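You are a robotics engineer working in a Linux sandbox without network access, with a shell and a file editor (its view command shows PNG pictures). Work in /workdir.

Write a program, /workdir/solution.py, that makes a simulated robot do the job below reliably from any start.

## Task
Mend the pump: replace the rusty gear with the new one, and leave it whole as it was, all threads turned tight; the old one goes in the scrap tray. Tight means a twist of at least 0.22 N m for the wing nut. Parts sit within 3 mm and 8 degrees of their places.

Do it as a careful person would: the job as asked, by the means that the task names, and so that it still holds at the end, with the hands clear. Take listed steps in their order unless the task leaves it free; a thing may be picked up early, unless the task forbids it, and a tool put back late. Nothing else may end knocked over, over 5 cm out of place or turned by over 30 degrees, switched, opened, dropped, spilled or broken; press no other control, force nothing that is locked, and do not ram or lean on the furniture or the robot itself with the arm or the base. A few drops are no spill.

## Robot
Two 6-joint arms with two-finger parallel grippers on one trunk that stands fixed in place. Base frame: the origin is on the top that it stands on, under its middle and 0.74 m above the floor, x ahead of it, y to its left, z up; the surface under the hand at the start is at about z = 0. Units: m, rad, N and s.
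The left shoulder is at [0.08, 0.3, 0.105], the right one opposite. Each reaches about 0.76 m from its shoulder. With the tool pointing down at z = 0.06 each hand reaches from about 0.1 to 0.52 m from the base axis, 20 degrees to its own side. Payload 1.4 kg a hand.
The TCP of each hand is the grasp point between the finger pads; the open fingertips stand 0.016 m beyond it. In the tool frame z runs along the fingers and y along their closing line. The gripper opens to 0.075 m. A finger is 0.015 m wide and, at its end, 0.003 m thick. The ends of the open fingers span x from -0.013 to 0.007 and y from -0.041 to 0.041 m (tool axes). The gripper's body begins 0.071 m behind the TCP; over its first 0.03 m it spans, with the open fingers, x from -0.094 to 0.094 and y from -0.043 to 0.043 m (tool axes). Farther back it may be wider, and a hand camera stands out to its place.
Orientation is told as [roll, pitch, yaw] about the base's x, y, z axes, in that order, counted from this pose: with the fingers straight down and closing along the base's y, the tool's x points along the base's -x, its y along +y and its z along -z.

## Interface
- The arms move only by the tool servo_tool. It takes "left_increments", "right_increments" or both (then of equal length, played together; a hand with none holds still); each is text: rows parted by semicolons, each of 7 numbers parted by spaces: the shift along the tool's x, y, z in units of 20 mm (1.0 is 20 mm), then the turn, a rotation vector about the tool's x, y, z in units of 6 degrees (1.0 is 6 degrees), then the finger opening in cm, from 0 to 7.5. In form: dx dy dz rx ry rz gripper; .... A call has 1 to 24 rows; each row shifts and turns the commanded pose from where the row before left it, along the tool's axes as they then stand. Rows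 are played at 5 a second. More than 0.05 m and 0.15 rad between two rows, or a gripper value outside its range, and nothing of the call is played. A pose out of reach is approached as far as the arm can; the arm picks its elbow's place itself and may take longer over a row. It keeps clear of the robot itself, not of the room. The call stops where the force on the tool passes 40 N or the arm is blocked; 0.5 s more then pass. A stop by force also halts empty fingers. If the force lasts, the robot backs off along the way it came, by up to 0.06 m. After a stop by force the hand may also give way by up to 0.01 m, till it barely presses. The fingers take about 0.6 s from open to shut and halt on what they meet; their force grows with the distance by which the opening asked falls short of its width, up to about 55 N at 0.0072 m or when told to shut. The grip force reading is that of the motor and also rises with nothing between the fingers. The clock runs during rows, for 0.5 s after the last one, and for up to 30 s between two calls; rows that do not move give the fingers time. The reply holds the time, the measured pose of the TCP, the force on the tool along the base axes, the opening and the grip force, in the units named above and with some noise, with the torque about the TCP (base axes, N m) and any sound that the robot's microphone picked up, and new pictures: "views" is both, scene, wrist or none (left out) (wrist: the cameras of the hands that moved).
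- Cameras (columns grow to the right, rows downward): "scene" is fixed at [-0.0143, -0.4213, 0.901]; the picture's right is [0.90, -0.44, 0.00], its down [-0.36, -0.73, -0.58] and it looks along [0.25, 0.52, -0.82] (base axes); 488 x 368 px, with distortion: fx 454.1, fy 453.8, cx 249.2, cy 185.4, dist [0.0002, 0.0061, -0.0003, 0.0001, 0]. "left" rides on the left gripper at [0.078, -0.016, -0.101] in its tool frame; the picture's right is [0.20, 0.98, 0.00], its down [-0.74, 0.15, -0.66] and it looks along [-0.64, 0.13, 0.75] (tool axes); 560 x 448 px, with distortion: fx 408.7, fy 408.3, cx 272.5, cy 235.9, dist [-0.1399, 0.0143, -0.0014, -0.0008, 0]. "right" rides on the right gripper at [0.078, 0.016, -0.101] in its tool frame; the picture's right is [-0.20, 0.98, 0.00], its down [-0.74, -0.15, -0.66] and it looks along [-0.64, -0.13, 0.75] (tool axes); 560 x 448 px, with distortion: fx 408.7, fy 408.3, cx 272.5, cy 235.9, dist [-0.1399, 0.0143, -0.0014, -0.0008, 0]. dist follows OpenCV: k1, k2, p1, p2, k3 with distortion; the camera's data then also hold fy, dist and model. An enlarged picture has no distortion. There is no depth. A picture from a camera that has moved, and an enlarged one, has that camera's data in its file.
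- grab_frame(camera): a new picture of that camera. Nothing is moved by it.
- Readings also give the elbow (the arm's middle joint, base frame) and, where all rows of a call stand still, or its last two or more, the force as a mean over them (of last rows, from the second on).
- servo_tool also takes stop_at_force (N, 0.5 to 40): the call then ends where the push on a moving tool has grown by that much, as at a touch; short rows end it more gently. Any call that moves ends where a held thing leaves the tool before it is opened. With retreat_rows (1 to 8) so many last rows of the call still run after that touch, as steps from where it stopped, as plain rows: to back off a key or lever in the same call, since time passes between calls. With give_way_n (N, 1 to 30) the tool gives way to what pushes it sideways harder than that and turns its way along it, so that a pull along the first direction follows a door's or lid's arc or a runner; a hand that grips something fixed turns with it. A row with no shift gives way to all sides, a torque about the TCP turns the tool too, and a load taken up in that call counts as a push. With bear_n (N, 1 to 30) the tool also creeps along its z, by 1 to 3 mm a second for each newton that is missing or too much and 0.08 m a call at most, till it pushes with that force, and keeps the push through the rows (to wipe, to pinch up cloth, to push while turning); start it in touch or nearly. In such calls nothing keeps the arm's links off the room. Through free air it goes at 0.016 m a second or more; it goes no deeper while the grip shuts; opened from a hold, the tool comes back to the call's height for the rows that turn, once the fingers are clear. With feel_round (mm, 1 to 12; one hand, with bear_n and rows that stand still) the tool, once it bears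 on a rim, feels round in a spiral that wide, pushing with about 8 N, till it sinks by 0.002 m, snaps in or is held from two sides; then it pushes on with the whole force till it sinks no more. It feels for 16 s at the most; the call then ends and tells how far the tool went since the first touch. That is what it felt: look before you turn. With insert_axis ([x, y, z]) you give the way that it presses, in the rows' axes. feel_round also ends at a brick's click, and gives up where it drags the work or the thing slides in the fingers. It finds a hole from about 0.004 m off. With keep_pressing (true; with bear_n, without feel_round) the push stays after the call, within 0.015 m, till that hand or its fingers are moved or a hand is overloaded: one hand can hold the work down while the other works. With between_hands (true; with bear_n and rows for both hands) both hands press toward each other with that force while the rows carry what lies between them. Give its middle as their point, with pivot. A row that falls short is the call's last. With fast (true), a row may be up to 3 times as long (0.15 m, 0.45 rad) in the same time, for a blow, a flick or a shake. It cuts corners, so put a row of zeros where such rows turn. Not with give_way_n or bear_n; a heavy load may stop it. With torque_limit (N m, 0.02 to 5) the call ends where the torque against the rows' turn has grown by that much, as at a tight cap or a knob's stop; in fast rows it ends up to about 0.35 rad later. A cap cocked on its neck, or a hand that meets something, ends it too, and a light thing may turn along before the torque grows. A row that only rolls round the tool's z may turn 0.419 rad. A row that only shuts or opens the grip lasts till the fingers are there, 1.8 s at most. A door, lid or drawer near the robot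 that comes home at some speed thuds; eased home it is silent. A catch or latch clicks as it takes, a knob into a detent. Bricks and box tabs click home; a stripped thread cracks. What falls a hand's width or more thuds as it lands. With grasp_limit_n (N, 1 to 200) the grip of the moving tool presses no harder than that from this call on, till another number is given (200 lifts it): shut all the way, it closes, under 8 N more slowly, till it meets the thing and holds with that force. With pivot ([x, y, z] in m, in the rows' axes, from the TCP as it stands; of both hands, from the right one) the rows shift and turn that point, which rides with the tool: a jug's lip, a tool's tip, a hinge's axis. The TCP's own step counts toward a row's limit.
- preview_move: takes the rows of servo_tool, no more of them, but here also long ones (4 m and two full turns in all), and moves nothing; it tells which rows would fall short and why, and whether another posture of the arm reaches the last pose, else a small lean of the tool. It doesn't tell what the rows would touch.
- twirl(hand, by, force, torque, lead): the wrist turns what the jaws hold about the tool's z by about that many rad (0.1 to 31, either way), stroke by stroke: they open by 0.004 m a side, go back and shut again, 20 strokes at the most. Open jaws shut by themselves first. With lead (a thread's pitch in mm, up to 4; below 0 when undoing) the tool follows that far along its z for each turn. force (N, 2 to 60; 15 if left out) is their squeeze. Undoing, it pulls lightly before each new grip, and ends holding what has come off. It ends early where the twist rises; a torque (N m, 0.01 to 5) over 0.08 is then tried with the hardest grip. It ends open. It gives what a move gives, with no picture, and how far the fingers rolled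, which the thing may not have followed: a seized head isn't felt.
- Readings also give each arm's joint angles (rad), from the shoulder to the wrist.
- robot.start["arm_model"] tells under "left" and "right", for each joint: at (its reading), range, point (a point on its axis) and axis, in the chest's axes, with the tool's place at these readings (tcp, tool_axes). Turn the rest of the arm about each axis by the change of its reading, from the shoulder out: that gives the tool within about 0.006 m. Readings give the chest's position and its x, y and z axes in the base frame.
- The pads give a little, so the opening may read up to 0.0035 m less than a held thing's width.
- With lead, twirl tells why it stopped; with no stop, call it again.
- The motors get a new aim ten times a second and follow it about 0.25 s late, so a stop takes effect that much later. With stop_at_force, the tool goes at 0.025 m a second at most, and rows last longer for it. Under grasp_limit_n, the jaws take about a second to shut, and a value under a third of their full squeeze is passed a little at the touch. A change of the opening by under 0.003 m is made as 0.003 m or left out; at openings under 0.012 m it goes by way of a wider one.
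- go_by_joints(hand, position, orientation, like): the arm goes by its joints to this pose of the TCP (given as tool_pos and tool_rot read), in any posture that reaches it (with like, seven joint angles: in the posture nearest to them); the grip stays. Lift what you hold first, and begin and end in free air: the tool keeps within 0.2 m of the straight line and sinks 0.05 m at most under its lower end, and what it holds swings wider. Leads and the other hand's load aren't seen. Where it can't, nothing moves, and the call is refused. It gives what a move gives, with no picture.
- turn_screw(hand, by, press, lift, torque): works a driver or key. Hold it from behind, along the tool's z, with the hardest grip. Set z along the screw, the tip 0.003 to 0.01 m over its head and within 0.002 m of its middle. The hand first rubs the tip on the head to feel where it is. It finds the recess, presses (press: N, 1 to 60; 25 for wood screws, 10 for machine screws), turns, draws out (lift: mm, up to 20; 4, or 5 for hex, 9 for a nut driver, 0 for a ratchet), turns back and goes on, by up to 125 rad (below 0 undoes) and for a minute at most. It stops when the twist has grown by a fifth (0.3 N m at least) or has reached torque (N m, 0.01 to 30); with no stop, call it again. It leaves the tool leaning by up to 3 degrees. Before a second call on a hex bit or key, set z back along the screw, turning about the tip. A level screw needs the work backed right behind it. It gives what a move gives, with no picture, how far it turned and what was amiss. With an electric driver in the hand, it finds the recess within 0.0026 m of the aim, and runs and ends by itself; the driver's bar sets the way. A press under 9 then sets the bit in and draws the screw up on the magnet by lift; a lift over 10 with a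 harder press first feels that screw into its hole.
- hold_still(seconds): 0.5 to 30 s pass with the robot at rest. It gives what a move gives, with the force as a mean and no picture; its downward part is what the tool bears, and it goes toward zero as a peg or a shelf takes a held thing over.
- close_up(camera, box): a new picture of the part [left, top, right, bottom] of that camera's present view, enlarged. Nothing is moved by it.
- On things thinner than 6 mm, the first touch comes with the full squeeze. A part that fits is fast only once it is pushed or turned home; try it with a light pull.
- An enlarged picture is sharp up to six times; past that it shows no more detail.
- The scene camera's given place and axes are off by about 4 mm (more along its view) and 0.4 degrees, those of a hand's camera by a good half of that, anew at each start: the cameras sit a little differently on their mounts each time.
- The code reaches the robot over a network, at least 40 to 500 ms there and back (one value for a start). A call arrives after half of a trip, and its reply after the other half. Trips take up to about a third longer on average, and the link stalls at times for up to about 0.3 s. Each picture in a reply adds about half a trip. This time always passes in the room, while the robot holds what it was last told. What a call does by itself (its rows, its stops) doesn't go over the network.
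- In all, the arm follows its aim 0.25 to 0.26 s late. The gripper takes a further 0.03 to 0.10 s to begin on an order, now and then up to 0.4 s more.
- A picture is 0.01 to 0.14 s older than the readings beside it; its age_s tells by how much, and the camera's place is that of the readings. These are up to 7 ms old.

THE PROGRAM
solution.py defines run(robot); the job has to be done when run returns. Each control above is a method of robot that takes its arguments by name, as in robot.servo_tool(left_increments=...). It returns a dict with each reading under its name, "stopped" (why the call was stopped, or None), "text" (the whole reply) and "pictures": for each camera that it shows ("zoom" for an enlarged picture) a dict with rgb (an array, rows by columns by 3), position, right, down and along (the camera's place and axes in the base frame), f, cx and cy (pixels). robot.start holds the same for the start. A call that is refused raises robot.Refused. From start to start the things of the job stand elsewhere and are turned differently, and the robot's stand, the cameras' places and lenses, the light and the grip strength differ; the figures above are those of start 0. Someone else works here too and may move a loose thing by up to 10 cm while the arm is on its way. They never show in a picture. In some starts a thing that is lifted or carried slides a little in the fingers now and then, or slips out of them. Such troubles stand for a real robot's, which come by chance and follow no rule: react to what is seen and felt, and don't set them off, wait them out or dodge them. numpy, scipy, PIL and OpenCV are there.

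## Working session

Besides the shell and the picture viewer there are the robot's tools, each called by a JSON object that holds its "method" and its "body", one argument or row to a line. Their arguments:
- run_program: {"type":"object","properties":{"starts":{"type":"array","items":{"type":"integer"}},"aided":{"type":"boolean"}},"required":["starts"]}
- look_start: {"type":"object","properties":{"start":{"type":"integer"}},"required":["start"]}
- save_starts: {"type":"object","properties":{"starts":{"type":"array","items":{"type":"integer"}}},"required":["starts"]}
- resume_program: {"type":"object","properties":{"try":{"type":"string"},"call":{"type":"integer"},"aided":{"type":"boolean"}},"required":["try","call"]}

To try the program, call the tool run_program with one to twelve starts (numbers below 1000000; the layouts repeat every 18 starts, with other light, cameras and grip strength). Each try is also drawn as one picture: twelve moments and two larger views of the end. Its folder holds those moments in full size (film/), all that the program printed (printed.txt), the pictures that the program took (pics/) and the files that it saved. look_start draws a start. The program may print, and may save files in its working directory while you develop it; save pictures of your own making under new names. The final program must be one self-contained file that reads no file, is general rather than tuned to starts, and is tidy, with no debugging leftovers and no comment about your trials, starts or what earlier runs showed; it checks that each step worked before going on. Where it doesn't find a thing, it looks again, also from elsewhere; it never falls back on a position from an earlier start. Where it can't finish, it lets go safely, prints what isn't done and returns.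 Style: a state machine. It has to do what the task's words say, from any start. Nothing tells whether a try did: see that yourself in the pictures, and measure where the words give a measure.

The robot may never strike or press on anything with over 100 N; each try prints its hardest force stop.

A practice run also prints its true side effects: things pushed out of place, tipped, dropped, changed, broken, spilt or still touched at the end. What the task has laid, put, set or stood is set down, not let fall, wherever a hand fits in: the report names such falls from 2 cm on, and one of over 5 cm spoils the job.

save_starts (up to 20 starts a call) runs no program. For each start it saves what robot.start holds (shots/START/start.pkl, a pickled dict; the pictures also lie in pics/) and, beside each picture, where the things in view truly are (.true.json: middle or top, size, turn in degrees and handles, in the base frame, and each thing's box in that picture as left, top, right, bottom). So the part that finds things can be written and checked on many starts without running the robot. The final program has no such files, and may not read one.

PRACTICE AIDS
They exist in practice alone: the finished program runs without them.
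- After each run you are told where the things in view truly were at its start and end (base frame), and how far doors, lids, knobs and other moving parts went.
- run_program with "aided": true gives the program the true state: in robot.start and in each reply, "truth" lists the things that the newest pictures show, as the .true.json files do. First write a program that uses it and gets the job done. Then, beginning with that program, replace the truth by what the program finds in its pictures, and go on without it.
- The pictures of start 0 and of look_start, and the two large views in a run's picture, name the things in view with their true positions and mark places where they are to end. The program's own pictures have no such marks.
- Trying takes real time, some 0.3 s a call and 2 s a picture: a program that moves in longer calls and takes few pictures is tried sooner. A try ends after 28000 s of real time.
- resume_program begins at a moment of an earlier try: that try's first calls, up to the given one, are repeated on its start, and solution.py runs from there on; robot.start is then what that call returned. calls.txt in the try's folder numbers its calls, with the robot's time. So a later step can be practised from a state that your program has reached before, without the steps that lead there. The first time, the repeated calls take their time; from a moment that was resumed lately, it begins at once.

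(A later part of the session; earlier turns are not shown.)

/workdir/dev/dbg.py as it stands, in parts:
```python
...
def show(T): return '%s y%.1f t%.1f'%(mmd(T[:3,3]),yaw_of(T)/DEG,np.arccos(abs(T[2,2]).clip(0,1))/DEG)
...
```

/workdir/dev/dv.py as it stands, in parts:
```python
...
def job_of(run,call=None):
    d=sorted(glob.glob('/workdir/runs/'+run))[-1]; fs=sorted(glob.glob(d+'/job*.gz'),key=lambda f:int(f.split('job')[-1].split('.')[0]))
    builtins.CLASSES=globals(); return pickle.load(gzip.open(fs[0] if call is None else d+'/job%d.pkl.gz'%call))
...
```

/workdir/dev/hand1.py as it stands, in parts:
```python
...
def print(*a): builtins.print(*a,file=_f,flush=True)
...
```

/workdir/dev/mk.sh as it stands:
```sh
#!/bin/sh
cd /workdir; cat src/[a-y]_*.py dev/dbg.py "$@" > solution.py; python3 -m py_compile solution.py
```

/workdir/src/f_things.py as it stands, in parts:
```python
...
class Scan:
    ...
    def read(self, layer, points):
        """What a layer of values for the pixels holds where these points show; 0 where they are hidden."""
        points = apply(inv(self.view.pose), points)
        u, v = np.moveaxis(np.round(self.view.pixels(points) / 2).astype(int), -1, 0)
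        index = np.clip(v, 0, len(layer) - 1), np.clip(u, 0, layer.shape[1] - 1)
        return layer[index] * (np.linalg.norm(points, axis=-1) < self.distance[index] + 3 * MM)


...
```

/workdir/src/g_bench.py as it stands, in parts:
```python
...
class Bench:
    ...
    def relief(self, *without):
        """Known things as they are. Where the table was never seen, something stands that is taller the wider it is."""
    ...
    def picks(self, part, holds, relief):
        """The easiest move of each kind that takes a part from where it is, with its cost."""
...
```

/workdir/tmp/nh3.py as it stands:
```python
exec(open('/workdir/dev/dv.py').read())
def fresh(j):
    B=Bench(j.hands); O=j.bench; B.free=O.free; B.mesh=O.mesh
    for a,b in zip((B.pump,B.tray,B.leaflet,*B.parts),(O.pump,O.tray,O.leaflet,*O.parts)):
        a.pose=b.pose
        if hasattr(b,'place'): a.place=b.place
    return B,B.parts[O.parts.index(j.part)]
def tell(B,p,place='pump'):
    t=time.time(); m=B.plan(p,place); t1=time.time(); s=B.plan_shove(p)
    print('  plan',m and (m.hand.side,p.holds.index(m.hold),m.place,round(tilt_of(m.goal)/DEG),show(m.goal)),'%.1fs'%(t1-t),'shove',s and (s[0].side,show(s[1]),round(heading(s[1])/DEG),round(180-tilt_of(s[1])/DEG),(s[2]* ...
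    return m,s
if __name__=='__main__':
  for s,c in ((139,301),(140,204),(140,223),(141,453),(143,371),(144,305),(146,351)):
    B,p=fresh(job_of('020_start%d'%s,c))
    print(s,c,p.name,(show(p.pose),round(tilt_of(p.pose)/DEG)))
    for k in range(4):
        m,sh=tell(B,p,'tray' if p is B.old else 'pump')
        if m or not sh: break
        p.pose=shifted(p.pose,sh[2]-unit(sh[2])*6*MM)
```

```bash
cd /workdir; cat src/a_geom.py src/b_fit.py
```

```text
"""Mend the pump: strip it, swap the rusty gear for the new one, build it up and tighten the wing nuts.

The arms' readings are several millimetres and degrees off, so every step is measured in the hand's
camera: solid models of the pump, the parts and the fingers are fitted to the edges in its pictures.
"""
import collections
import contextlib
import copy
import functools
import itertools

import cv2
import numpy as np
from scipy.sparse.csgraph import dijkstra
from scipy.spatial.distance import cdist
from scipy.spatial.transform import Rotation

MM = 0.001
DEG = np.pi / 180
UP = np.array([0.0, 0.0, 1.0])
FINGERS_DOWN = np.diag([-1.0, 1.0, -1.0])


# ---------------------------------------------------------------- geometry

def unit(v):
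    v = np.asarray(v, float)
    return v / (np.linalg.norm(v, axis=-1, keepdims=True) + 1e-12)


def norm(v):
    return float(np.linalg.norm(v))


def wrap(angle, period=2 * np.pi):
    return (angle + period / 2) % period - period / 2


def turn(vector):
    """Rotation matrix of a rotation vector."""
    return cv2.Rodrigues(np.asarray(vector, float))[0]


def turn_vector(R):
    return Rotation.from_matrix(R).as_rotvec()


def about_z(angle):
    return turn(UP * angle)


def about_x(angle):
    return turn((angle, 0, 0))


def about_y(angle):
    return turn((0, angle, 0))


def swing(a, b):
    """The smallest rotation that takes direction a to direction b."""
    axis = np.cross(a, b)
    return turn(unit(axis) * np.arctan2(norm(axis), np.dot(a, b)))


def frame(position=(0, 0, 0), R=np.eye(3)):
    T = np.eye(4)
    T[:3, :3], T[:3, 3] = R, position
    return T


def flat(x, y, z=0.0, yaw=0.0):
    return frame((x, y, z), about_z(yaw))


def inv(T):
    return frame(-T[:3, :3].T @ T[:3, 3], T[:3, :3].T)


def apply(T, points):
    return np.asarray(points, float) @ T[:3, :3].T + T[:3, 3]


def shifted(T, shift):
    return frame(T[:3, 3] + shift, T[:3, :3])


def nudged(T, step, pivot):
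    """T turned by step[3:] about the pivot and shifted by step[:3], all in the outer frame."""
    R = turn(step[3:])
    return frame(R @ (T[:3, 3] - pivot) + pivot + step[:3], R @ T[:3, :3])


def gap(A, B):
    """Shift and rotation vector that lead from pose A to pose B."""
    return np.r_[B[:3, 3] - A[:3, 3], turn_vector(B[:3, :3] @ A[:3, :3].T)]


def blend(A, B, share):
    return nudged(A, gap(A, B) * share, A[:3, 3])


def yaw_of(T):
    return float(np.arctan2(T[1, 0], T[0, 0]))


def tilt_of(T):
    return float(np.arccos(np.clip(T[2, 2], -1, 1)))


def lies(T):
    return tilt_of(T) > 30 * DEG


def heading(tool):
    """Which way a hand faces: the turn of its closing line about the vertical."""
    return float(np.arctan2(-tool[0, 1], tool[1, 1]))


# ---------------------------------------------------------------- pictures and model fitting

class View:
    """One picture with its camera. pose is the camera's place as believed; hidden marks the robot's pixels."""

    def __init__(self, picture):
        self.rgb = np.ascontiguousarray(picture['rgb'])
        self.height, self.width = self.rgb.shape[:2]
        self.f = np.array([picture['f'], picture.get('fy', picture['f'])], float)
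        self.centre = np.array([picture['cx'], picture['cy']], float) - 0.5
        self.dist = np.array(picture.get('dist', np.zeros(5)), float)
        u, _, v = np.linalg.svd(np.array([picture[k] for k in ('right', 'down', 'along')], float).T)
        self.pose = frame(picture['position'], u @ v)
        self.hidden = np.zeros((self.height, self.width), bool)
        self.smoothed = {}

    def pixels(self, points):
        """Pixels of points that are given in the camera's own frame."""
        depth = np.maximum(points[..., 2], 1e-3)
        x, y = np.clip(points[..., 0] / depth, -1.3, 1.3), np.clip(points[..., 1] / depth, -1.3, 1.3)
        k1, k2, p1, p2, k3 = self.dist
        r = x * x + y * y
        bent = np.stack([x * k + 2 * p1 * x * y + p2 * (r + 2 * x * x),
                         y * k + p1 * (r + 2 * y * y) + 2 * p2 * x * y], -1)
        return bent * self.f + self.centre

    def project(self, points):
        return self.pixels(apply(inv(self.pose), points))

    def rays(self, pixels):
        """The unit rays through pixels, in the camera's own frame."""
        xy = cv2.undistortPoints(((pixels - self.centre) / self.f).reshape(-1, 1, 2), np.eye(3), self.dist)[:, 0]
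        return unit(np.c_[xy, np.ones(len(xy))])

    def shows(self, pixels, margin=2):
        u, v = np.moveaxis(np.round(pixels).astype(int), -1, 0)
        inside = (u >= margin) & (v >= margin) & (u < self.width - margin) & (v < self.height - margin)
        return inside & ~self.hidden[np.clip(v, 0, self.height - 1), np.clip(u, 0, self.width - 1)]

    def sample(self, pixels, blur):
        if blur not in self.smoothed:
            self.smoothed[blur] = cv2.GaussianBlur(tone(self.rgb), (0, 0), blur)
        rows = np.asarray(pixels, np.float32).reshape(-1, pixels.shape[-2], 2)
        values = cv2.remap(self.smoothed[blur], rows, None, cv2.INTER_LINEAR, borderMode=cv2.BORDER_REPLICATE)
        return values.reshape(pixels.shape[:-1] + (3,))


def tone(rgb):
    """Brightness and two colour differences, on a log scale so that lighting and colour casts only add."""
    mix = np.array([[0.33, 0.9, 0.4], [0.34, -0.9, 0.4], [0.33, 0.0, -0.8]], np.float32)
    return np.log(np.asarray(rgb, np.float32) + 25) @ mix


class Prism:
    """A convex outline drawn out from z0 to z1 (or tapered to an upper one), with the colours of its top and sides.

    weight: how much its edges count. stress: how much brightness and colour count in telling them.
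    mirrors: its sides take on the colour of what is under it; the given one is that over the table.
    """

    def __init__(self, outline, z0, z1, top, side=None, upper=None, place=np.eye(4), weight=1.0, stress=(1, 1, 1),
                 mirrors=False, spacing=1.6 * MM):
        self.low, self.high = (apply(place, np.c_[corners, np.full(len(corners), z)])
                               for corners, z in ((outline, z0), (outline if upper is None else upper, z1)))
        sides, axis = np.roll(self.low, -1, 0) - self.low, place[:3, 2]
        self.normals = np.vstack([unit(np.cross(sides, self.high - self.low)), axis, -axis])
        self.offsets = (self.normals * np.vstack([self.low, self.high[0], self.low[0]])).sum(1)
        self.middle = (self.low.mean(0) + self.high.mean(0)) / 2
        self.radius = np.linalg.norm(np.vstack([self.low, self.high]) - self.middle, axis=1).max()
        self.tones = tone([top, top if side is None else side])
        self.weight, self.stress, self.mirrors, self.spacing = weight, stress, mirrors, spacing
        ends = np.r_[0, np.cumsum(np.linalg.norm(sides, axis=1))]
        count = max(int(ends[-1] / spacing), 8)
        steps = np.interp((np.arange(count) + 0.5) * ends[-1] / count, ends, np.arange(len(ends)))
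        self.rim_side, share = steps.astype(int), (steps % 1)[:, None]
        self.rims = [end[self.rim_side] * (1 - share) + np.roll(end, -1, 0)[self.rim_side] * share
                     for end in (self.high, self.low)]
        self.rim_ways = unit(sides)[self.rim_side]

    def moved(self, T):
        other = copy.copy(self)
        other.low, other.high, other.middle = apply(T, self.low), apply(T, self.high), apply(T, self.middle)
        other.rims, other.rim_ways = [apply(T, rim) for rim in self.rims], self.rim_ways @ T[:3, :3].T
        other.normals = self.normals @ T[:3, :3].T
        other.offsets = self.offsets + other.normals @ T[:3, 3]
        return other

    def clearance(self, points):
        """About how far each point lies outside; below 0 within."""
        return (points @ self.normals.T - self.offsets).max(-1)

    def edges(self, eye):
        """Points and directions of the edges that can show from the eye."""
        facing = self.normals @ eye > self.offsets
        points, ways = [], []
        for rim, end_faces in zip(self.rims, facing[-2:]):
            keep = facing[self.rim_side] | end_faces
            points.append(rim[keep])
            ways.append(self.rim_ways[keep])
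        for i in np.flatnonzero(facing[:-2] != np.roll(facing[:-2], 1)):
            way = self.high[i] - self.low[i]
            count = int(norm(way) / self.spacing)
            points.append(self.low[i] + np.outer((np.arange(count) + 0.5) / max(count, 1), way))
            ways.append(np.tile(unit(way), (count, 1)))
        return np.vstack(points), np.vstack(ways)

    def hit(self, eye, rays):
        """Distance along each unit ray to the prism (inf where it misses) and the face that is hit."""
        distance, face = np.full(len(rays), np.inf), np.zeros(len(rays), int)
        to_middle = self.middle - eye
        near = np.flatnonzero((rays @ to_middle) ** 2 > to_middle @ to_middle - self.radius ** 2)
        if len(near):
            slope = rays[near] @ self.normals.T
            t = (self.offsets - self.normals @ eye) / np.where(np.abs(slope) < 1e-12, 1e-12, slope)
            entries = np.where(slope < 0, t, -np.inf)
            enter, leave = entries.max(1), np.where(slope >= 0, t, np.inf).min(1)
            distance[near] = np.where((enter < leave) & (enter > 0), enter, np.inf)
            face[near] = entries.argmax(1)
        return distance, face


def cast(view, bodies, rays):
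    """For rays in the camera's frame: the distance and tone of what each meets, and which face of the last body."""
    distance, tones, face = np.full(len(rays), np.inf), np.tile(tone(TABLE), (len(rays), 1)), None
    for model, pose in bodies:
        camera, face, behind = inv(pose) @ view.pose, np.full(len(rays), -2), tones.copy()
        local = rays @ camera[:3, :3].T
        for number, prism in enumerate(model):
            t, struck = prism.hit(camera[:3, 3], local)
            nearer = np.flatnonzero(t < distance)
            if len(nearer):
                steep = (prism.normals @ pose[2, :3] < 0.75)[struck[nearer]].astype(int)
                distance[nearer], face[nearer], tones[nearer] = t[nearer], 2 * number + steep, prism.tones[steep]
                if prism.mirrors:
                    tones[nearer] += (behind[nearer] - tone(TABLE)) * steep[:, None]
    return distance, tones, face


class Outline:
    """The visible edges of a model in a view, each with the change of tone that is expected across it."""

    def __init__(self, view, model, pose, others=(), most=700, clip=True):
        self.view = view
        to_camera = inv(view.pose) @ pose
        eye = inv(to_camera)[:3, 3]
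        found = [prism.edges(eye) for prism in model]
        owner = np.concatenate([np.full(len(p), i) for i, (p, _) in enumerate(found)])
        points, ways = (np.vstack(x) for x in zip(*found))
        weight = np.array([prism.weight for prism in model])[owner]
        seen = apply(to_camera, points)
        keep = np.flatnonzero((weight > 0) & (seen[:, 2] > 0.02) & (view.shows(view.pixels(seen)) | (not clip)))
        if len(keep) > 2 * most:
            keep = keep[np.linspace(0, len(keep) - 1, 2 * most).astype(int)]
        owner, points, ways, weight, seen = owner[keep], points[keep], ways[keep], weight[keep], seen[keep]
        rays = unit(seen)
        across = unit(np.cross(rays, ways @ to_camera[:3, :3].T)) * 1.2 / view.f[0]
        sides = unit(np.vstack([rays - across, rays + across]))
        distance, tones, face = (np.stack(np.split(x, 2)) for x in cast(view, [*others, (model, pose)], sides))
        depth = np.linalg.norm(seen, axis=1)
        own, in_front = face // 2 == owner, distance < depth - 1.5 * MM - 4 * depth / view.f[0]
        keep = (face[0] != face[1]) & own.any(0) & (own | ~in_front).all(0)
        stress = np.array([prism.stress for prism in model])[owner]
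        change = (tones[1] - tones[0]) * stress
        strength = np.linalg.norm(change, axis=1)
        keep = np.flatnonzero(keep & (strength > 0.1))
        if len(keep) > most:
            keep = keep[np.linspace(0, len(keep) - 1, most).astype(int)]
        self.points, self.change, self.stress = points[keep], unit(change[keep]), stress[keep]; self.owner = owner[keep]
        self.weight = weight[keep] * np.clip(strength[keep] / 0.5, 0.4, 1)
        self.normals = unit(view.pixels(rays[keep] + across[keep]) - view.pixels(rays[keep]))

    def __len__(self):
        return len(self.points)

    def at(self, pose):
        return self.view.project(apply(pose, self.points))

    def response(self, pixels, blur):
        """How well the picture shows the expected edge at pixels (edges x tries x 2): -1 to 1."""
        step = self.normals[:, None] * max(blur, 1.0) * 1.2
        seen = (self.view.sample(pixels + step, blur) - self.view.sample(pixels - step, blur)) * self.stress[:, None]
        like = (seen * self.change[:, None]).sum(-1)
        return like / (np.linalg.norm(seen, axis=-1) + 0.2) * self.view.shows(pixels), like

    def scores(self, poses, blur):
        """Mean edge response for each of these poses, all near the one that the outline was made for."""
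        if not len(self):
            return np.zeros(len(poses))
        moves = inv(self.view.pose) @ np.asarray(poses)
        seen = np.einsum('kij,nj->nki', moves[:, :3, :3], self.points) + moves[:, :3, 3]
        return self.weight @ self.response(self.view.pixels(seen), blur)[0] / self.weight.sum()

    def matches(self, pose, reach):
        """For each edge the offset along its normal to the best edge in the picture, and a weight."""
        offsets = np.linspace(-reach, reach, 2 * min(int(2 * reach), 14) + 1)
        pixels = self.at(pose)[:, None] + offsets[None, :, None] * self.normals[:, None]
        quality, like = self.response(pixels, 0.8 if reach < 8 else 1.6)
        merit = np.maximum(quality, 0) * np.sqrt(np.maximum(like, 0))
        best = (merit * np.exp(-0.5 * (offsets / reach) ** 2)).argmax(1)
        rows, inner = np.arange(len(best)), np.clip(best, 1, len(offsets) - 2)
        a, b, c = like[rows, inner - 1], like[rows, inner], like[rows, inner + 1]
        fine = np.clip((a - c) / np.minimum(2 * (a - 2 * b + c), -1e-6), -1, 1)
        weight = np.clip(quality[rows, best] * 2 - 0.2, 0, 1) * (best == inner) * self.weight
        return offsets[inner] + fine * (offsets[1] - offsets[0]), weight


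class Fit:
    """A fitted pose with its mean edge response, its number of edge points and its covariance.

    holds: whether it bears out a thing that was expected there.
    """

    def __init__(self, pose, score, edges, information):
        self.pose, self.score, self.edges, self.doubt = pose, score, edges, np.linalg.inv(information)
        self.evidence = (score - 0.25) * edges
        self.holds = self.evidence > 0 and edges >= 30


def spread(shift, angle, axes=np.eye(3)):
    """A covariance of shift and turn from their standard errors (mm and degrees) along these axes."""
    scaled = np.kron(np.eye(2), axes) * np.r_[np.ones(3) * shift * MM, np.ones(3) * angle * DEG]
    return scaled @ scaled.T


def refine(view, model, pose, doubt, pivot=(0, 0, 0), others=(), reaches=(10, 6, 4, 2.5), prior=None):
    """Pull a model onto the picture's edges. doubt: the prior's covariance of shift and turn (base axes)."""
    prior = pose if prior is None else prior
    stiffness = np.linalg.inv(doubt)
    information, outline = stiffness, None
    for reach in reaches:
        outline = Outline(view, model, pose, others)
        if len(outline) < 8:
            return Fit(pose, 0.0, len(outline), stiffness)
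        offsets, trust = outline.matches(pose, reach)
        targets = outline.at(pose) + offsets[:, None] * outline.normals
        for _ in range(4):
            centre, here = apply(pose, pivot), outline.at(pose)
            miss = ((targets - here) * outline.normals).sum(1)
            slopes = np.stack([((outline.at(nudged(pose, step, centre)) - here) * outline.normals).sum(1)
                               for step in np.eye(6) * 1e-5], 1) / 1e-5
            weight = trust / (1 + (miss / (0.3 * reach)) ** 2) ** 2 / max(0.35 * reach, 2.0) ** 2
            information = slopes.T @ (slopes * weight[:, None]) + stiffness
            back = np.r_[apply(prior, pivot) - centre, gap(pose, prior)[3:]]
            pose = nudged(pose, np.linalg.solve(information, slopes.T @ (weight * miss) + stiffness @ back), centre)
    return Fit(pose, float(outline.scores([pose], 0.8)[0]), len(outline), information)


def slide(view, model, pose, span, others=(), pivot=(0, 0, 0), axes=None):
    """The best place for a model within span of its pose, sought across the line of sight or along two axes."""
    centre = apply(pose, pivot)
    sight = centre - view.pose[:3, 3]
    if axes is None:
        first = unit(np.cross(view.pose[:3, 1], sight))
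        axes = np.array([first, unit(np.cross(sight, first))])
    pixel = norm(sight) / view.f[0]
    step = max(span / 9, 1.5 * pixel)
    ticks = np.arange(-int(span / step), int(span / step) + 1) * step
    shifts = np.stack(np.meshgrid(ticks, ticks), -1).reshape(-1, 2) @ axes
    poses = np.tile(pose, (len(shifts), 1, 1))
    poses[:, :3, 3] += shifts
    blur = float(np.clip(np.round(0.7 * step / pixel), 1, 5))
    scores = Outline(view, model, pose, others, most=260, clip=False).scores(poses, blur)
    best = int(np.argmax(scores))
    return poses[best], float(scores[best])
```

```bash
cd /workdir; export OMP_NUM_THREADS=1; cat > tmp/fs3.py <<'E'
exec(open('/workdir/tmp/nh3.py').read().split("if __name__")[0])
for s,c in ((155,435),(156,476),(152,530)):
    B,nut=fresh(job_of('021_start%d'%s,c)); r=B.relief(nut); print(s,show(nut.pose),nut.place,[h.chain.base[:2] for h in B.hands])
    print([(round(c,2),m.hand.side) for c,m in B.picks(nut,nut.holds[:1],r)][:6])
E
python3 tmp/fs3.py; (timeout 500 python3 tmp/pl3.py 0 2 5 8 11 13 16 > tmp/o1.txt 2>&1 &  timeout 500 python3 tmp/pl3.py 1 3 6 9 12 14 17 > tmp/o2.txt 2>&1; wait); cat tmp/o1.txt tmp/o2.txt
```

```text
155 (344 14 98) pump [array([ 0.0601, -0.3001]), array([0.0601, 0.2999])]
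[(np.float64(1.51), 'left'), (np.float64(1.63), 'left'), (np.float64(1.76), 'left'), (np.float64(1.82), 'left'), (np.float64(1.91), 'left'), (np.float64(2.04), 'left')]
156 (334 -39 95) pump [array([ 0.0601, -0.3002]), array([0.0601, 0.2998])]
[(np.float64(1.64), 'right'), (np.float64(1.64), 'right'), (np.float64(1.71), 'right'), (np.float64(1.72), 'right'), (np.float64(1.73), 'right'), (np.float64(1.73), 'right')]
152 (348 55 93) pump [array([ 0.0601, -0.3   ]), array([0.0601, 0.3   ])]
[(np.float64(1.49), 'left'), (np.float64(1.59), 'left'), (np.float64(1.66), 'left'), (np.float64(1.69), 'left'), (np.float64(1.89), 'left'), (np.float64(1.99), 'left')]
0 17s route 12s max 1.7 rows 843 
2 22s route 14s max 1.7 rows 828 new g>pu* | new g>pu*
5 14s route 8s max 1.2 rows 713 
8 15s route 9s max 0.8 rows 687 
11 14s route 8s max 0.8 rows 700 
13 13s route 7s max 0.7 rows 690 
16 13s route 8s max 0.8 rows 712 
1 15s route 9s max 1.0 rows 729 
3 14s route 9s max 1.0 rows 675 
6 13s route 8s max 0.8 rows 645 
9 13s route 8s max 1.0 rows 647 
12 13s route 8s max 0.6 rows 825 
14 15s route 9s max 1.0 rows 682 
17 16s route 10s max 1.0 rows 696 
```

```bash
cd /workdir; ./dev/mk.sh dev/lab3.py
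```

```text
(no output)
```

{"method": "run_program", "body": {
  "starts": [162,163,165,166,167,168,169,171,173,175],
  "aided": true
}}

```text
start 162: the program ran to its end; ended at 1838 s after 629 calls; force stops 0; side effects: none; picture: runs/022_start162/film.png
truly, at the start (base frame, m): drive gear middle [0.24, 0.135, 0.058], turned -90.0 degrees; new gear middle [0.066, -0.141, 0.033], turned -76.0 degrees; wear plate middle [0.24, 0.12, 0.059], turned -90.0 degrees; pump cover middle [0.24, 0.12, 0.077], turned -90.0 degrees; thick washer middle [0.24, 0.182, 0.089], turned -90.0 degrees; thick washer middle [0.24, 0.058, 0.089], turned -90.0 degrees; wing nut middle [0.24, 0.182, 0.104], turned -90.0 degrees; wing nut middle [0.24, 0.058, 0.104], turned -90.0 degrees; scrap top [0.377, -0.161, 0.004], turned -117.0 degrees; pump leaflet middle [0.447, 0.208, 0.133], turned -81.0 degrees; scrap tray middle [0.377, -0.161, 0.018], turned -117.0 degrees; gear block middle [0.16, -0.145, 0.013], turned -90.0 degrees; wiper roll middle [0.54, 0.62, 0.095], turned -90.0 degrees
truly, at the end (base frame, m): new gear middle [0.281, 0.401, 0.033], turned -100.0 degrees; pump cover middle [0.221, 0.477, 0.014], turned 48.0 degrees; thick washer middle [0.239, -0.082, 0.004], turned 172.0 degrees; wing nut middle [0.203, 0.049, 0.02], turned 69.0 degrees; gear block middle [0.16, -0.145, 0.013], turned -90.0 degrees; scrap tray middle [0.377, -0.161, 0.018], turned -117.0 degrees; pump leaflet middle [0.467, 0.211, 0.133], turned -81.0 degrees; wiper roll middle [0.54, 0.62, 0.095], turned -90.0 degrees
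new gear: it slipped out of the fingers
new gear: it slipped out of the fingers
wing nut: it slipped out of the fingers
wing nut: it had to be pushed
wing nut: it had to be pushed
wing nut: it had to be pushed
wing nut: it had to be pushed
wing nut: it had to be pushed
wing nut: it slipped out of the fingers
wing nut: it had to be pushed
wing nut: the fingers missed it
wing nut: the fingers missed it
wing nut: it slipped out of the fingers
wing nut: it slipped out of the fingers
wing nut: no hand can move it
wing nut: no hand can move it
wing nut: no hand can move it
wing nut: no hand can move it
wing nut: no hand can move it
wing nut: no hand can move it
wing nut: no hand can move it
washer: it slipped out of the fingers
cover: it slipped out of the fingers
The pump is mended, and the rusty gear is in the scrap tray.

start 163: the program ran to its end; ended at 1792 s after 582 calls; force stops 0; side effects: none; picture: runs/022_start163/film.png
truly, at the start (base frame, m): drive gear middle [0.34, 0.135, 0.058], turned -90.0 degrees; new gear middle [0.252, 0.019, 0.033], turned 174.0 degrees; wear plate middle [0.34, 0.12, 0.059], turned -90.0 degrees; pump cover middle [0.34, 0.12, 0.077], turned -90.0 degrees; thick washer middle [0.34, 0.182, 0.089], turned -90.0 degrees; thick washer middle [0.34, 0.058, 0.089], turned -90.0 degrees; wing nut middle [0.34, 0.182, 0.104], turned -90.0 degrees; wing nut middle [0.34, 0.058, 0.104], turned -90.0 degrees; scrap top [0.41, -0.156, 0.004], turned -93.0 degrees; scrap tray middle [0.41, -0.156, 0.018], turned -93.0 degrees; gear block middle [0.26, -0.145, 0.013], turned -90.0 degrees; pump leaflet middle [0.64, 0.008, 0.133], turned -88.0 degrees; wiper roll middle [0.64, 0.62, 0.095], turned -90.0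 degrees
truly, at the end (base frame, m): drive gear middle [0.34, 0.135, 0.058], turned -90.0 degrees; new gear middle [0.194, -0.039, 0.033], turned 85.0 degrees; wear plate middle [0.34, 0.12, 0.059], turned -90.0 degrees; pump cover middle [0.238, 0.451, 0.014], turned 6.0 degrees; thick washer middle [0.288, 0.264, 0.004], turned -33.0 degrees; thick washer middle [0.378, -0.295, 0.004], turned -14.0 degrees; wing nut middle [0.136, 0.284, 0.01], turned 1.0 degrees; wing nut middle [0.348, 0.285, 0.01], turned 177.0 degrees; rusty gear middle [0.34, 0.105, 0.05], turned -72.0 degrees; scrap top [0.41, -0.156, 0.004], turned -93.0 degrees; gear block middle [0.26, -0.145, 0.013], turned -90.0 degrees; scrap tray middle [0.41, -0.156, 0.018], turned -93.0 degrees
new gear: it slipped out of the fingers
new gear: it slipped out of the fingers
wing nut: it slipped out of the fingers
wing nut: it slipped out of the fingers
wing nut: it slipped out of the fingers
wing nut: it slipped out of the fingers
wing nut: no hand can move it
wing nut: no hand can move it
wing nut: no hand can move it
wing nut: no hand can move it
wing nut: no hand can move it
wing nut: no hand can move it
wing nut: no hand can move it
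washer: it slipped out of the fingers
cover: it slipped out of the fingers
cover: something is in the way of putting it down
cover: the cover is not where it was
cover: the cover is nowhere to be seen
cover: the cover is not where it was
The pump is mended, and the rusty gear is in the scrap tray.

start 165: the program ran to its end; ended at 1429 s after 563 calls; force stops 0; side effects: none; picture: runs/022_start165/film.png
truly, at the start (base frame, m): drive gear middle [0.34, 0.135, 0.058], turned -90.0 degrees; new gear middle [0.186, 0.187, 0.033], turned 130.0 degrees; wear plate middle [0.34, 0.12, 0.059], turned -90.0 degrees; pump cover middle [0.34, 0.12, 0.077], turned -90.0 degrees; thick washer middle [0.34, 0.182, 0.089], turned -90.0 degrees; thick washer middle [0.34, 0.058, 0.089], turned -90.0 degrees; wing nut middle [0.34, 0.182, 0.104], turned -90.0 degrees; wing nut middle [0.34, 0.058, 0.104], turned -90.0 degrees; scrap top [0.421, -0.149, 0.004], turned -63.0 degrees; pump leaflet middle [0.552, 0.201, 0.133], turned -100.0 degrees; scrap tray middle [0.421, -0.149, 0.018], turned -63.0 degrees; gear block middle [0.26, -0.145, 0.013], turned -90.0 degrees; wiper roll middle [0.64, 0.62, 0.095], turned -90.0 degrees
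truly, at the end (base frame, m): new gear middle [0.158, 0.096, 0.033], turned 9.0 degrees; wear plate middle [0.339, 0.12, 0.059], turned -90.0 degrees; pump cover middle [0.341, -0.322, 0.014], turned 175.0 degrees; thick washer middle [0.36, 0.274, 0.004], turned -65.0 degrees; thick washer middle [0.34, -0.244, 0.004], turned 97.0 degrees; wing nut middle [0.301, 0.294, 0.01], turned 179.0 degrees; wing nut middle [0.199, -0.007, 0.01], turned -116.0 degrees; scrap top [0.421, -0.149, 0.004], turned -63.0 degrees; gear block middle [0.26, -0.145, 0.013], turned -90.0 degrees; scrap tray middle [0.421, -0.149, 0.018], turned -63.0 degrees; pump leaflet middle [0.59, 0.207, 0.133], turned -93.0 degrees
new gear: it slipped out of the fingers
new gear: the new gear is not where it was
new gear: it slipped out of the fingers
wing nut: it slipped out of the fingers
wing nut: it slipped out of the fingers
wing nut: it slipped out of the fingers
wing nut: the wing nut is not where it was
wing nut: it slipped out of the fingers
washer: it slipped out of the fingers
cover: it slipped out of the fingers
cover: it had to be pushed
cover: row 1 steps farther than a row can; nothing moved
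The pump is mended, and the rusty gear is in the scrap tray.

start 166: the program ran to its end; ended at 222 s after 74 calls; force stops 0; side effects: none; picture: runs/022_start166/film.png
truly, at the start (base frame, m): new gear middle [0.161, 0.139, 0.033], turned 154.0 degrees; wear plate middle [0.34, 0.17, 0.059], turned -90.0 degrees; pump cover middle [0.34, 0.17, 0.077], turned -90.0 degrees; thick washer middle [0.34, 0.232, 0.089], turned -90.0 degrees; thick washer middle [0.34, 0.108, 0.089], turned -90.0 degrees; wing nut middle [0.34, 0.232, 0.104], turned -90.0 degrees; wing nut middle [0.34, 0.108, 0.104], turned -90.0 degrees; scrap top [0.404, -0.135, 0.004], turned -84.0 degrees; pump leaflet middle [0.576, 0.283, 0.133], turned -108.0 degrees; scrap tray middle [0.404, -0.135, 0.018], turned -84.0 degrees; gear block middle [0.26, -0.095, 0.013], turned -90.0 degrees; wiper roll middle [0.64, 0.67, 0.095], turned -90.0 degrees
truly, at the end (base frame, m): drive gear middle [0.34, 0.185, 0.058], turned -90.0 degrees; new gear middle [0.133, -0.028, 0.018], turned -73.0 degrees; wear plate middle [0.34, 0.17, 0.059], turned -90.0 degrees; pump cover middle [0.34, 0.17, 0.077], turned -90.0 degrees; thick washer middle [0.34, 0.108, 0.089], turned -90.0 degrees; wing nut middle [0.34, 0.108, 0.104], turned -90.0 degrees; scrap top [0.404, -0.135, 0.004], turned -84.0 degrees; gear block middle [0.26, -0.095, 0.013], turned -90.0 degrees; scrap tray middle [0.404, -0.135, 0.018], turned -84.0 degrees; pump leaflet middle [0.576, 0.283, 0.133], turned -108.0 degrees
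new gear: it slipped out of the fingers
new gear: something is in the way of putting it down
new gear: the hand has no clear way
new gear: the hand has no clear way
new gear: the hand has no clear way
new gear: the hand has no clear way
new gear: the hand has no clear way
new gear: the hand has no clear way
new gear: the hand has no clear way
new gear: the hand has no clear way
new gear: the hand has no clear way
new gear: the hand has no clear way
new gear: the hand has no clear way
new gear: the hand has no clear way
new gear: the hand has no clear way
new gear: the hand has no clear way
Not done: new gear to the table

start 167: the program ran to its end; ended at 1671 s after 605 calls; force stops 3, the hardest at 53 N; side effects: none; picture: runs/022_start167/film.png
truly, at the start (base frame, m): drive gear middle [0.29, 0.085, 0.058], turned -90.0 degrees; new gear middle [0.172, 0.055, 0.033], turned 0.0 degrees; wear plate middle [0.29, 0.07, 0.059], turned -90.0 degrees; pump cover middle [0.29, 0.07, 0.077], turned -90.0 degrees; thick washer middle [0.29, 0.132, 0.089], turned -90.0 degrees; thick washer middle [0.29, 0.008, 0.089], turned -90.0 degrees; wing nut middle [0.29, 0.132, 0.104], turned -90.0 degrees; wing nut middle [0.29, 0.008, 0.104], turned -90.0 degrees; pump leaflet middle [0.509, 0.182, 0.133], turned -86.0 degrees; scrap tray middle [0.364, -0.15, 0.018], turned -100.0 degrees; gear block middle [0.21, -0.195, 0.013], turned -90.0 degrees; wiper roll middle [0.59, 0.57, 0.095], turned -90.0 degrees
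truly, at the end (base frame, m): pump cover middle [0.288, 0.349, 0.014], turned 11.0 degrees; thick washer middle [0.369, 0.229, 0.004], turned -144.0 degrees; wing nut middle [0.292, 0.229, 0.01], turned 160.0 degrees; scrap top [0.364, -0.15, 0.004], turned -100.0 degrees; gear block middle [0.21, -0.195, 0.013], turned -90.0 degrees; scrap tray middle [0.364, -0.15, 0.018], turned -100.0 degrees; pump leaflet middle [0.509, 0.182, 0.133], turned -86.0 degrees; wiper roll middle [0.59, 0.57, 0.095], turned -90.0 degrees
new gear: it slipped out of the fingers
new gear: it had to be pushed
new gear: it had to be pushed
new gear: it had to be pushed
new gear: it slipped out of the fingers
wing nut: it slipped out of the fingers
wing nut: it slipped out of the fingers
wing nut: it slipped out of the fingers
wing nut: the fingers missed it
wing nut: it slipped out of the fingers
wing nut: the fingers missed it
wing nut: the wing nut is not where it was
wing nut: the fingers met something on the way down
wing nut: the wing nut is not where it was
wing nut: the wing nut is not where it was
new gear: the new gear is not where it was
wing nut: something is in the way of putting it down
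wing nut: it slipped out of the fingers
washer: it slipped out of the fingers
cover: it slipped out of the fingers
cover: the hand has no clear way
cover: row 1 steps farther than a row can; nothing moved
The pump is mended, and the rusty gear is in the scrap tray.

start 168: the program ran to its end; ended at 430 s after 153 calls; force stops 0; side effects: none; picture: runs/022_start168/film.png
truly, at the start (base frame, m): drive gear middle [0.34, 0.085, 0.058], turned -90.0 degrees; new gear middle [0.435, 0.035, 0.033], turned -17.0 degrees; wear plate middle [0.34, 0.07, 0.059], turned -90.0 degrees; pump cover middle [0.34, 0.07, 0.077], turned -90.0 degrees; thick washer middle [0.34, 0.132, 0.089], turned -90.0 degrees; thick washer middle [0.34, 0.008, 0.089], turned -90.0 degrees; wing nut middle [0.34, 0.132, 0.104], turned -90.0 degrees; wing nut middle [0.34, 0.008, 0.104], turned -90.0 degrees; scrap top [0.414, -0.174, 0.004], turned -95.0 degrees; scrap tray middle [0.414, -0.174, 0.018], turned -95.0 degrees; gear block middle [0.26, -0.195, 0.013], turned -90.0 degrees; pump leaflet middle [0.601, 0.131, 0.133], turned -86.0 degrees; wiper roll middle [0.64, 0.57, 0.095], turned -90.0 degrees
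truly, at the end (base frame, m): drive gear middle [0.34, 0.085, 0.058], turned -90.0 degrees; new gear middle [0.17, 0.017, 0.033], turned -74.0 degrees; wear plate middle [0.34, 0.07, 0.059], turned -90.0 degrees; pump cover middle [0.34, 0.07, 0.077], turned -90.0 degrees; thick washer middle [0.34, 0.132, 0.089], turned -90.0 degrees; thick washer middle [0.34, 0.008, 0.089], turned -90.0 degrees; wing nut middle [0.34, 0.132, 0.104], turned -90.0 degrees; wing nut middle [0.34, 0.008, 0.104], turned -90.0 degrees; scrap top [0.414, -0.174, 0.004], turned -95.0 degrees; gear block middle [0.26, -0.195, 0.013], turned -90.0 degrees; scrap tray middle [0.414, -0.174, 0.018], turned -95.0 degrees
new gear: it slipped out of the fingers
new gear: the new gear is not where it was
new gear: row 5 steps farther than a row can; nothing moved
new gear: row 6 steps farther than a row can; nothing moved
new gear: row 1 steps farther than a row can; nothing moved
new gear: row 6 steps farther than a row can; nothing moved
new gear: row 7 steps farther than a row can; nothing moved
new gear: row 6 steps farther than a row can; nothing moved
new gear: row 6 steps farther than a row can; nothing moved
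new gear: row 1 steps farther than a row can; nothing moved
new gear: row 1 steps farther than a row can; nothing moved
new gear: row 1 steps farther than a row can; nothing moved
new gear: stopped in row 1 (right hand): the arm was blocked (arm near the robot's body); the commanded pose is now the measured one
new gear: row 1 steps farther than a row can; nothing moved
new gear: row 1 steps farther than a row can; nothing moved
new gear: row 1 steps farther than a row can; nothing moved
new gear: row 1 steps farther than a row can; nothing moved
new gear: row 1 steps farther than a row can; nothing moved
new gear: row 1 steps farther than a row can; nothing moved
new gear: row 1 steps farther than a row can; nothing moved
new gear: row 1 steps farther than a row can; nothing moved
Not done: wing nut to the table

start 169: the program ran to its end; ended at 1148 s after 426 calls; force stops 0; side effects: none; picture: runs/022_start169/film.png
truly, at the start (base frame, m): drive gear middle [0.34, 0.135, 0.058], turned -90.0 degrees; new gear middle [0.163, 0.101, 0.033], turned -170.0 degrees; wear plate middle [0.34, 0.12, 0.059], turned -90.0 degrees; pump cover middle [0.34, 0.12, 0.077], turned -90.0 degrees; thick washer middle [0.34, 0.182, 0.089], turned -90.0 degrees; thick washer middle [0.34, 0.058, 0.089], turned -90.0 degrees; wing nut middle [0.34, 0.182, 0.104], turned -90.0 degrees; wing nut middle [0.34, 0.058, 0.104], turned -90.0 degrees; scrap top [0.458, -0.167, 0.004], turned -67.0 degrees; scrap tray middle [0.458, -0.167, 0.018], turned -67.0 degrees; pump leaflet middle [0.54, 0.162, 0.133], turned -87.0 degrees; gear block middle [0.26, -0.145, 0.013], turned -90.0 degrees; wiper roll middle [0.64, 0.62, 0.095], turned -90.0 degrees
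truly, at the end (base frame, m): wear plate middle [0.34, 0.12, 0.059], turned -90.0 degrees; pump cover middle [0.287, 0.344, 0.014], turned -170.0 degrees; thick washer middle [0.324, 0.265, 0.004], turned -84.0 degrees; thick washer middle [0.348, -0.098, 0.004], turned -151.0 degrees; scrap top [0.458, -0.167, 0.004], turned -67.0 degrees; gear block middle [0.26, -0.145, 0.013], turned -90.0 degrees; scrap tray middle [0.458, -0.167, 0.018], turned -67.0 degrees; pump leaflet middle [0.54, 0.162, 0.133], turned -87.0 degrees
new gear: it slipped out of the fingers
new gear: it slipped out of the fingers
wing nut: it slipped out of the fingers
wing nut: it slipped out of the fingers
wing nut: no hand can move it
wing nut: no hand can move it
wing nut: no hand can move it
wing nut: no hand can move it
wing nut: no hand can move it
wing nut: no hand can move it
wing nut: no hand can move it
wing nut: it slipped out of the fingers
wing nut: it slipped out of the fingers
washer: it slipped out of the fingers
washer: the washer is not where it was
cover: it slipped out of the fingers
cover: it slipped out of the fingers
The pump is mended, and the rusty gear is in the scrap tray.

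start 171: the program ran to its end; ended at 1693 s after 569 calls; force stops 0; side effects: none; picture: runs/022_start171/film.png
truly, at the start (base frame, m): drive gear middle [0.24, 0.135, 0.058], turned -90.0 degrees; new gear middle [0.348, 0.054, 0.033], turned 14.0 degrees; wear plate middle [0.24, 0.12, 0.059], turned -90.0 degrees; pump cover middle [0.24, 0.12, 0.077], turned -90.0 degrees; thick washer middle [0.24, 0.182, 0.089], turned -90.0 degrees; thick washer middle [0.24, 0.058, 0.089], turned -90.0 degrees; wing nut middle [0.24, 0.182, 0.104], turned -90.0 degrees; wing nut middle [0.24, 0.058, 0.104], turned -90.0 degrees; pump leaflet middle [0.499, 0.2, 0.133], turned -86.0 degrees; scrap tray middle [0.295, -0.116, 0.018], turned -78.0 degrees; gear block middle [0.16, -0.145, 0.013], turned -90.0 degrees; wiper roll middle [0.54, 0.62, 0.095], turned -90.0 degrees
truly, at the end (base frame, m): drive gear middle [0.24, 0.135, 0.058], turned -90.0 degrees; new gear middle [0.314, 0.271, 0.033], turned -30.0 degrees; wear plate middle [0.24, 0.12, 0.059], turned -90.0 degrees; pump cover middle [0.24, 0.12, 0.077], turned -90.0 degrees; thick washer middle [0.24, 0.058, 0.089], turned -90.0 degrees; wing nut middle [0.004, 0.145, 0.01], turned -53.0 degrees; wing nut middle [0.349, 0.144, 0.008], turned 123.0 degrees; scrap top [0.295, -0.116, 0.004], turned -78.0 degrees; gear block middle [0.156, -0.145, 0.013], turned -88.0 degrees; pump leaflet middle [0.5, 0.2, 0.133], turned -86.0 degrees; scrap tray middle [0.295, -0.116, 0.018], turned -78.0 degrees; wiper roll middle [0.54, 0.62, 0.095], turned -90.0 degrees
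new gear: it slipped out of the fingers
new gear: it slipped out of the fingers
new gear: the new gear is not where it was
new gear: the new gear is not where it was
new gear: the new gear is not where it was
new gear: it slipped out of the fingers
new gear: the new gear is not where it was
wing nut: it slipped out of the fingers
wing nut: it had to be pushed
wing nut: the fingers missed it
wing nut: the wing nut is not where it was
wing nut: it slipped out of the fingers
wing nut: it had to be pushed
wing nut: it had to be pushed
wing nut: no hand can move it
wing nut: no hand can move it
wing nut: no hand can move it
wing nut: no hand can move it
wing nut: no hand can move it
wing nut: it slipped out of the fingers
wing nut: it had to be pushed
wing nut: the wing nut is not where it was
wing nut: something is in the way of putting it down
wing nut: it slipped out of the fingers
wing nut: the fingers met something on the way down
wing nut: row 1 steps farther than a row can; nothing moved
wing nut: it had to be pushed
wing nut: row 1 steps farther than a row can; nothing moved
wing nut: row 1 steps farther than a row can; nothing moved
wing nut: row 1 steps farther than a row can; nothing moved
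wing nut: row 1 steps farther than a row can; nothing moved
wing nut: row 1 steps farther than a row can; nothing moved
wing nut: row 1 steps farther than a row can; nothing moved
wing nut: row 1 steps farther than a row can; nothing moved
wing nut: row 1 steps farther than a row can; nothing moved
wing nut: row 1 steps farther than a row can; nothing moved
wing nut: row 1 steps farther than a row can; nothing moved
wing nut: row 1 steps farther than a row can; nothing moved
wing nut: row 1 steps farther than a row can; nothing moved
Not done: wing nut to the table

start 173: the program ran to its end; ended at 1579 s after 609 calls; force stops 0; side effects: none; picture: runs/022_start173/film.png
truly, at the start (base frame, m): drive gear middle [0.34, 0.085, 0.058], turned -90.0 degrees; new gear middle [0.202, -0.006, 0.033], turned 131.0 degrees; wear plate middle [0.34, 0.07, 0.059], turned -90.0 degrees; pump cover middle [0.34, 0.07, 0.077], turned -90.0 degrees; thick washer middle [0.34, 0.132, 0.089], turned -90.0 degrees; thick washer middle [0.34, 0.008, 0.089], turned -90.0 degrees; wing nut middle [0.34, 0.132, 0.104], turned -90.0 degrees; wing nut middle [0.34, 0.008, 0.104], turned -90.0 degrees; scrap top [0.379, -0.235, 0.004], turned -100.0 degrees; scrap tray middle [0.379, -0.235, 0.018], turned -100.0 degrees; gear block middle [0.26, -0.195, 0.013], turned -90.0 degrees; pump leaflet middle [0.568, -0.015, 0.133], turned -90.0 degrees; wiper roll middle [0.64, 0.57, 0.095], turned -90.0 degrees
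truly, at the end (base frame, m): drive gear middle [0.34, 0.086, 0.058], turned -90.0 degrees; new gear middle [0.215, -0.028, 0.033], turned -140.0 degrees; wear plate middle [0.34, 0.07, 0.059], turned -90.0 degrees; pump cover middle [0.217, 0.096, 0.014], turned -86.0 degrees; thick washer middle [0.358, 0.216, 0.004], turned -75.0 degrees; thick washer middle [0.394, 0.019, 0.009], turned 120.0 degrees; wing nut middle [0.158, 0.04, 0.01], turned -103.0 degrees; rusty gear middle [0.34, 0.055, 0.05], turned -73.0 degrees; scrap top [0.379, -0.235, 0.004], turned -100.0 degrees; gear block middle [0.26, -0.195, 0.013], turned -90.0 degrees; scrap tray middle [0.379, -0.235, 0.018], turned -100.0 degrees
new gear: it slipped out of the fingers
new gear: it slipped out of the fingers
wing nut: it slipped out of the fingers
wing nut: it had to be pushed
wing nut: it slipped out of the fingers
wing nut: it slipped out of the fingers
wing nut: it slipped out of the fingers
wing nut: the fingers met something on the way down
wing nut: the fingers missed it
washer: it slipped out of the fingers
washer: no hand can move it
washer: no hand can move it
washer: no hand can move it
washer: no hand can move it
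washer: no hand can move it
washer: it had to be pushed
washer: no hand can move it
cover: it slipped out of the fingers
The pump is mended, and the rusty gear is in the scrap tray.

start 175: the program ran to its end; ended at 1317 s after 491 calls; force stops 0; side effects: none; picture: runs/022_start175/film.png
truly, at the start (base frame, m): drive gear middle [0.336, 0.067, 0.058], turned -135.0 degrees; new gear middle [0.429, 0.023, 0.033], turned -29.0 degrees; wear plate middle [0.325, 0.057, 0.059], turned -135.0 degrees; pump cover middle [0.325, 0.057, 0.077], turned -135.0 degrees; thick washer middle [0.369, 0.1, 0.089], turned -135.0 degrees; thick washer middle [0.281, 0.013, 0.089], turned -135.0 degrees; wing nut middle [0.369, 0.1, 0.104], turned -135.0 degrees; wing nut middle [0.281, 0.013, 0.104], turned -135.0 degrees; scrap top [0.256, -0.12, 0.004], turned -4.0 degrees; scrap tray middle [0.256, -0.12, 0.018], turned -4.0 degrees; pump leaflet middle [0.534, -0.145, 0.133], turned -135.0 degrees; gear block middle [0.081, -0.074, 0.013], turned -135.0 degrees
truly, at the end (base frame, m): drive gear middle [0.336, 0.067, 0.058], turned -135.0 degrees; new gear middle [0.168, 0.086, 0.033], turned -59.0 degrees; wear plate middle [0.326, 0.056, 0.059], turned -135.0 degrees; pump cover middle [0.227, 0.165, 0.014], turned -41.0 degrees; thick washer middle [0.326, 0.188, 0.004], turned -35.0 degrees; thick washer middle [0.404, 0.285, 0.004], turned -73.0 degrees; wing nut middle [0.385, 0.208, 0.01], turned -16.0 degrees; wing nut middle [0.19, 0.006, 0.01], turned 102.0 degrees; rusty gear middle [0.315, 0.045, 0.05], turned -117.0 degrees; scrap top [0.255, -0.129, 0.004], turned 0.0 degrees; scrap tray middle [0.255, -0.129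, 0.018], turned 0.0 degrees; gear block middle [0.081, -0.074, 0.013], turned -135.0 degrees; pump leaflet middle [0.534, -0.145, 0.133], turned -135.0 degrees
new gear: it slipped out of the fingers
new gear: it slipped out of the fingers
wing nut: it slipped out of the fingers
wing nut: it had to be pushed
wing nut: it slipped out of the fingers
wing nut: no hand can move it
wing nut: no hand can move it
wing nut: no hand can move it
wing nut: it had to be pushed
wing nut: it slipped out of the fingers
wing nut: it slipped out of the fingers
wing nut: the fingers missed it
wing nut: the fingers missed it
wing nut: it slipped out of the fingers
wing nut: it slipped out of the fingers
washer: it slipped out of the fingers
cover: it slipped out of the fingers
The pump is mended, and the rusty gear is in the scrap tray.
```

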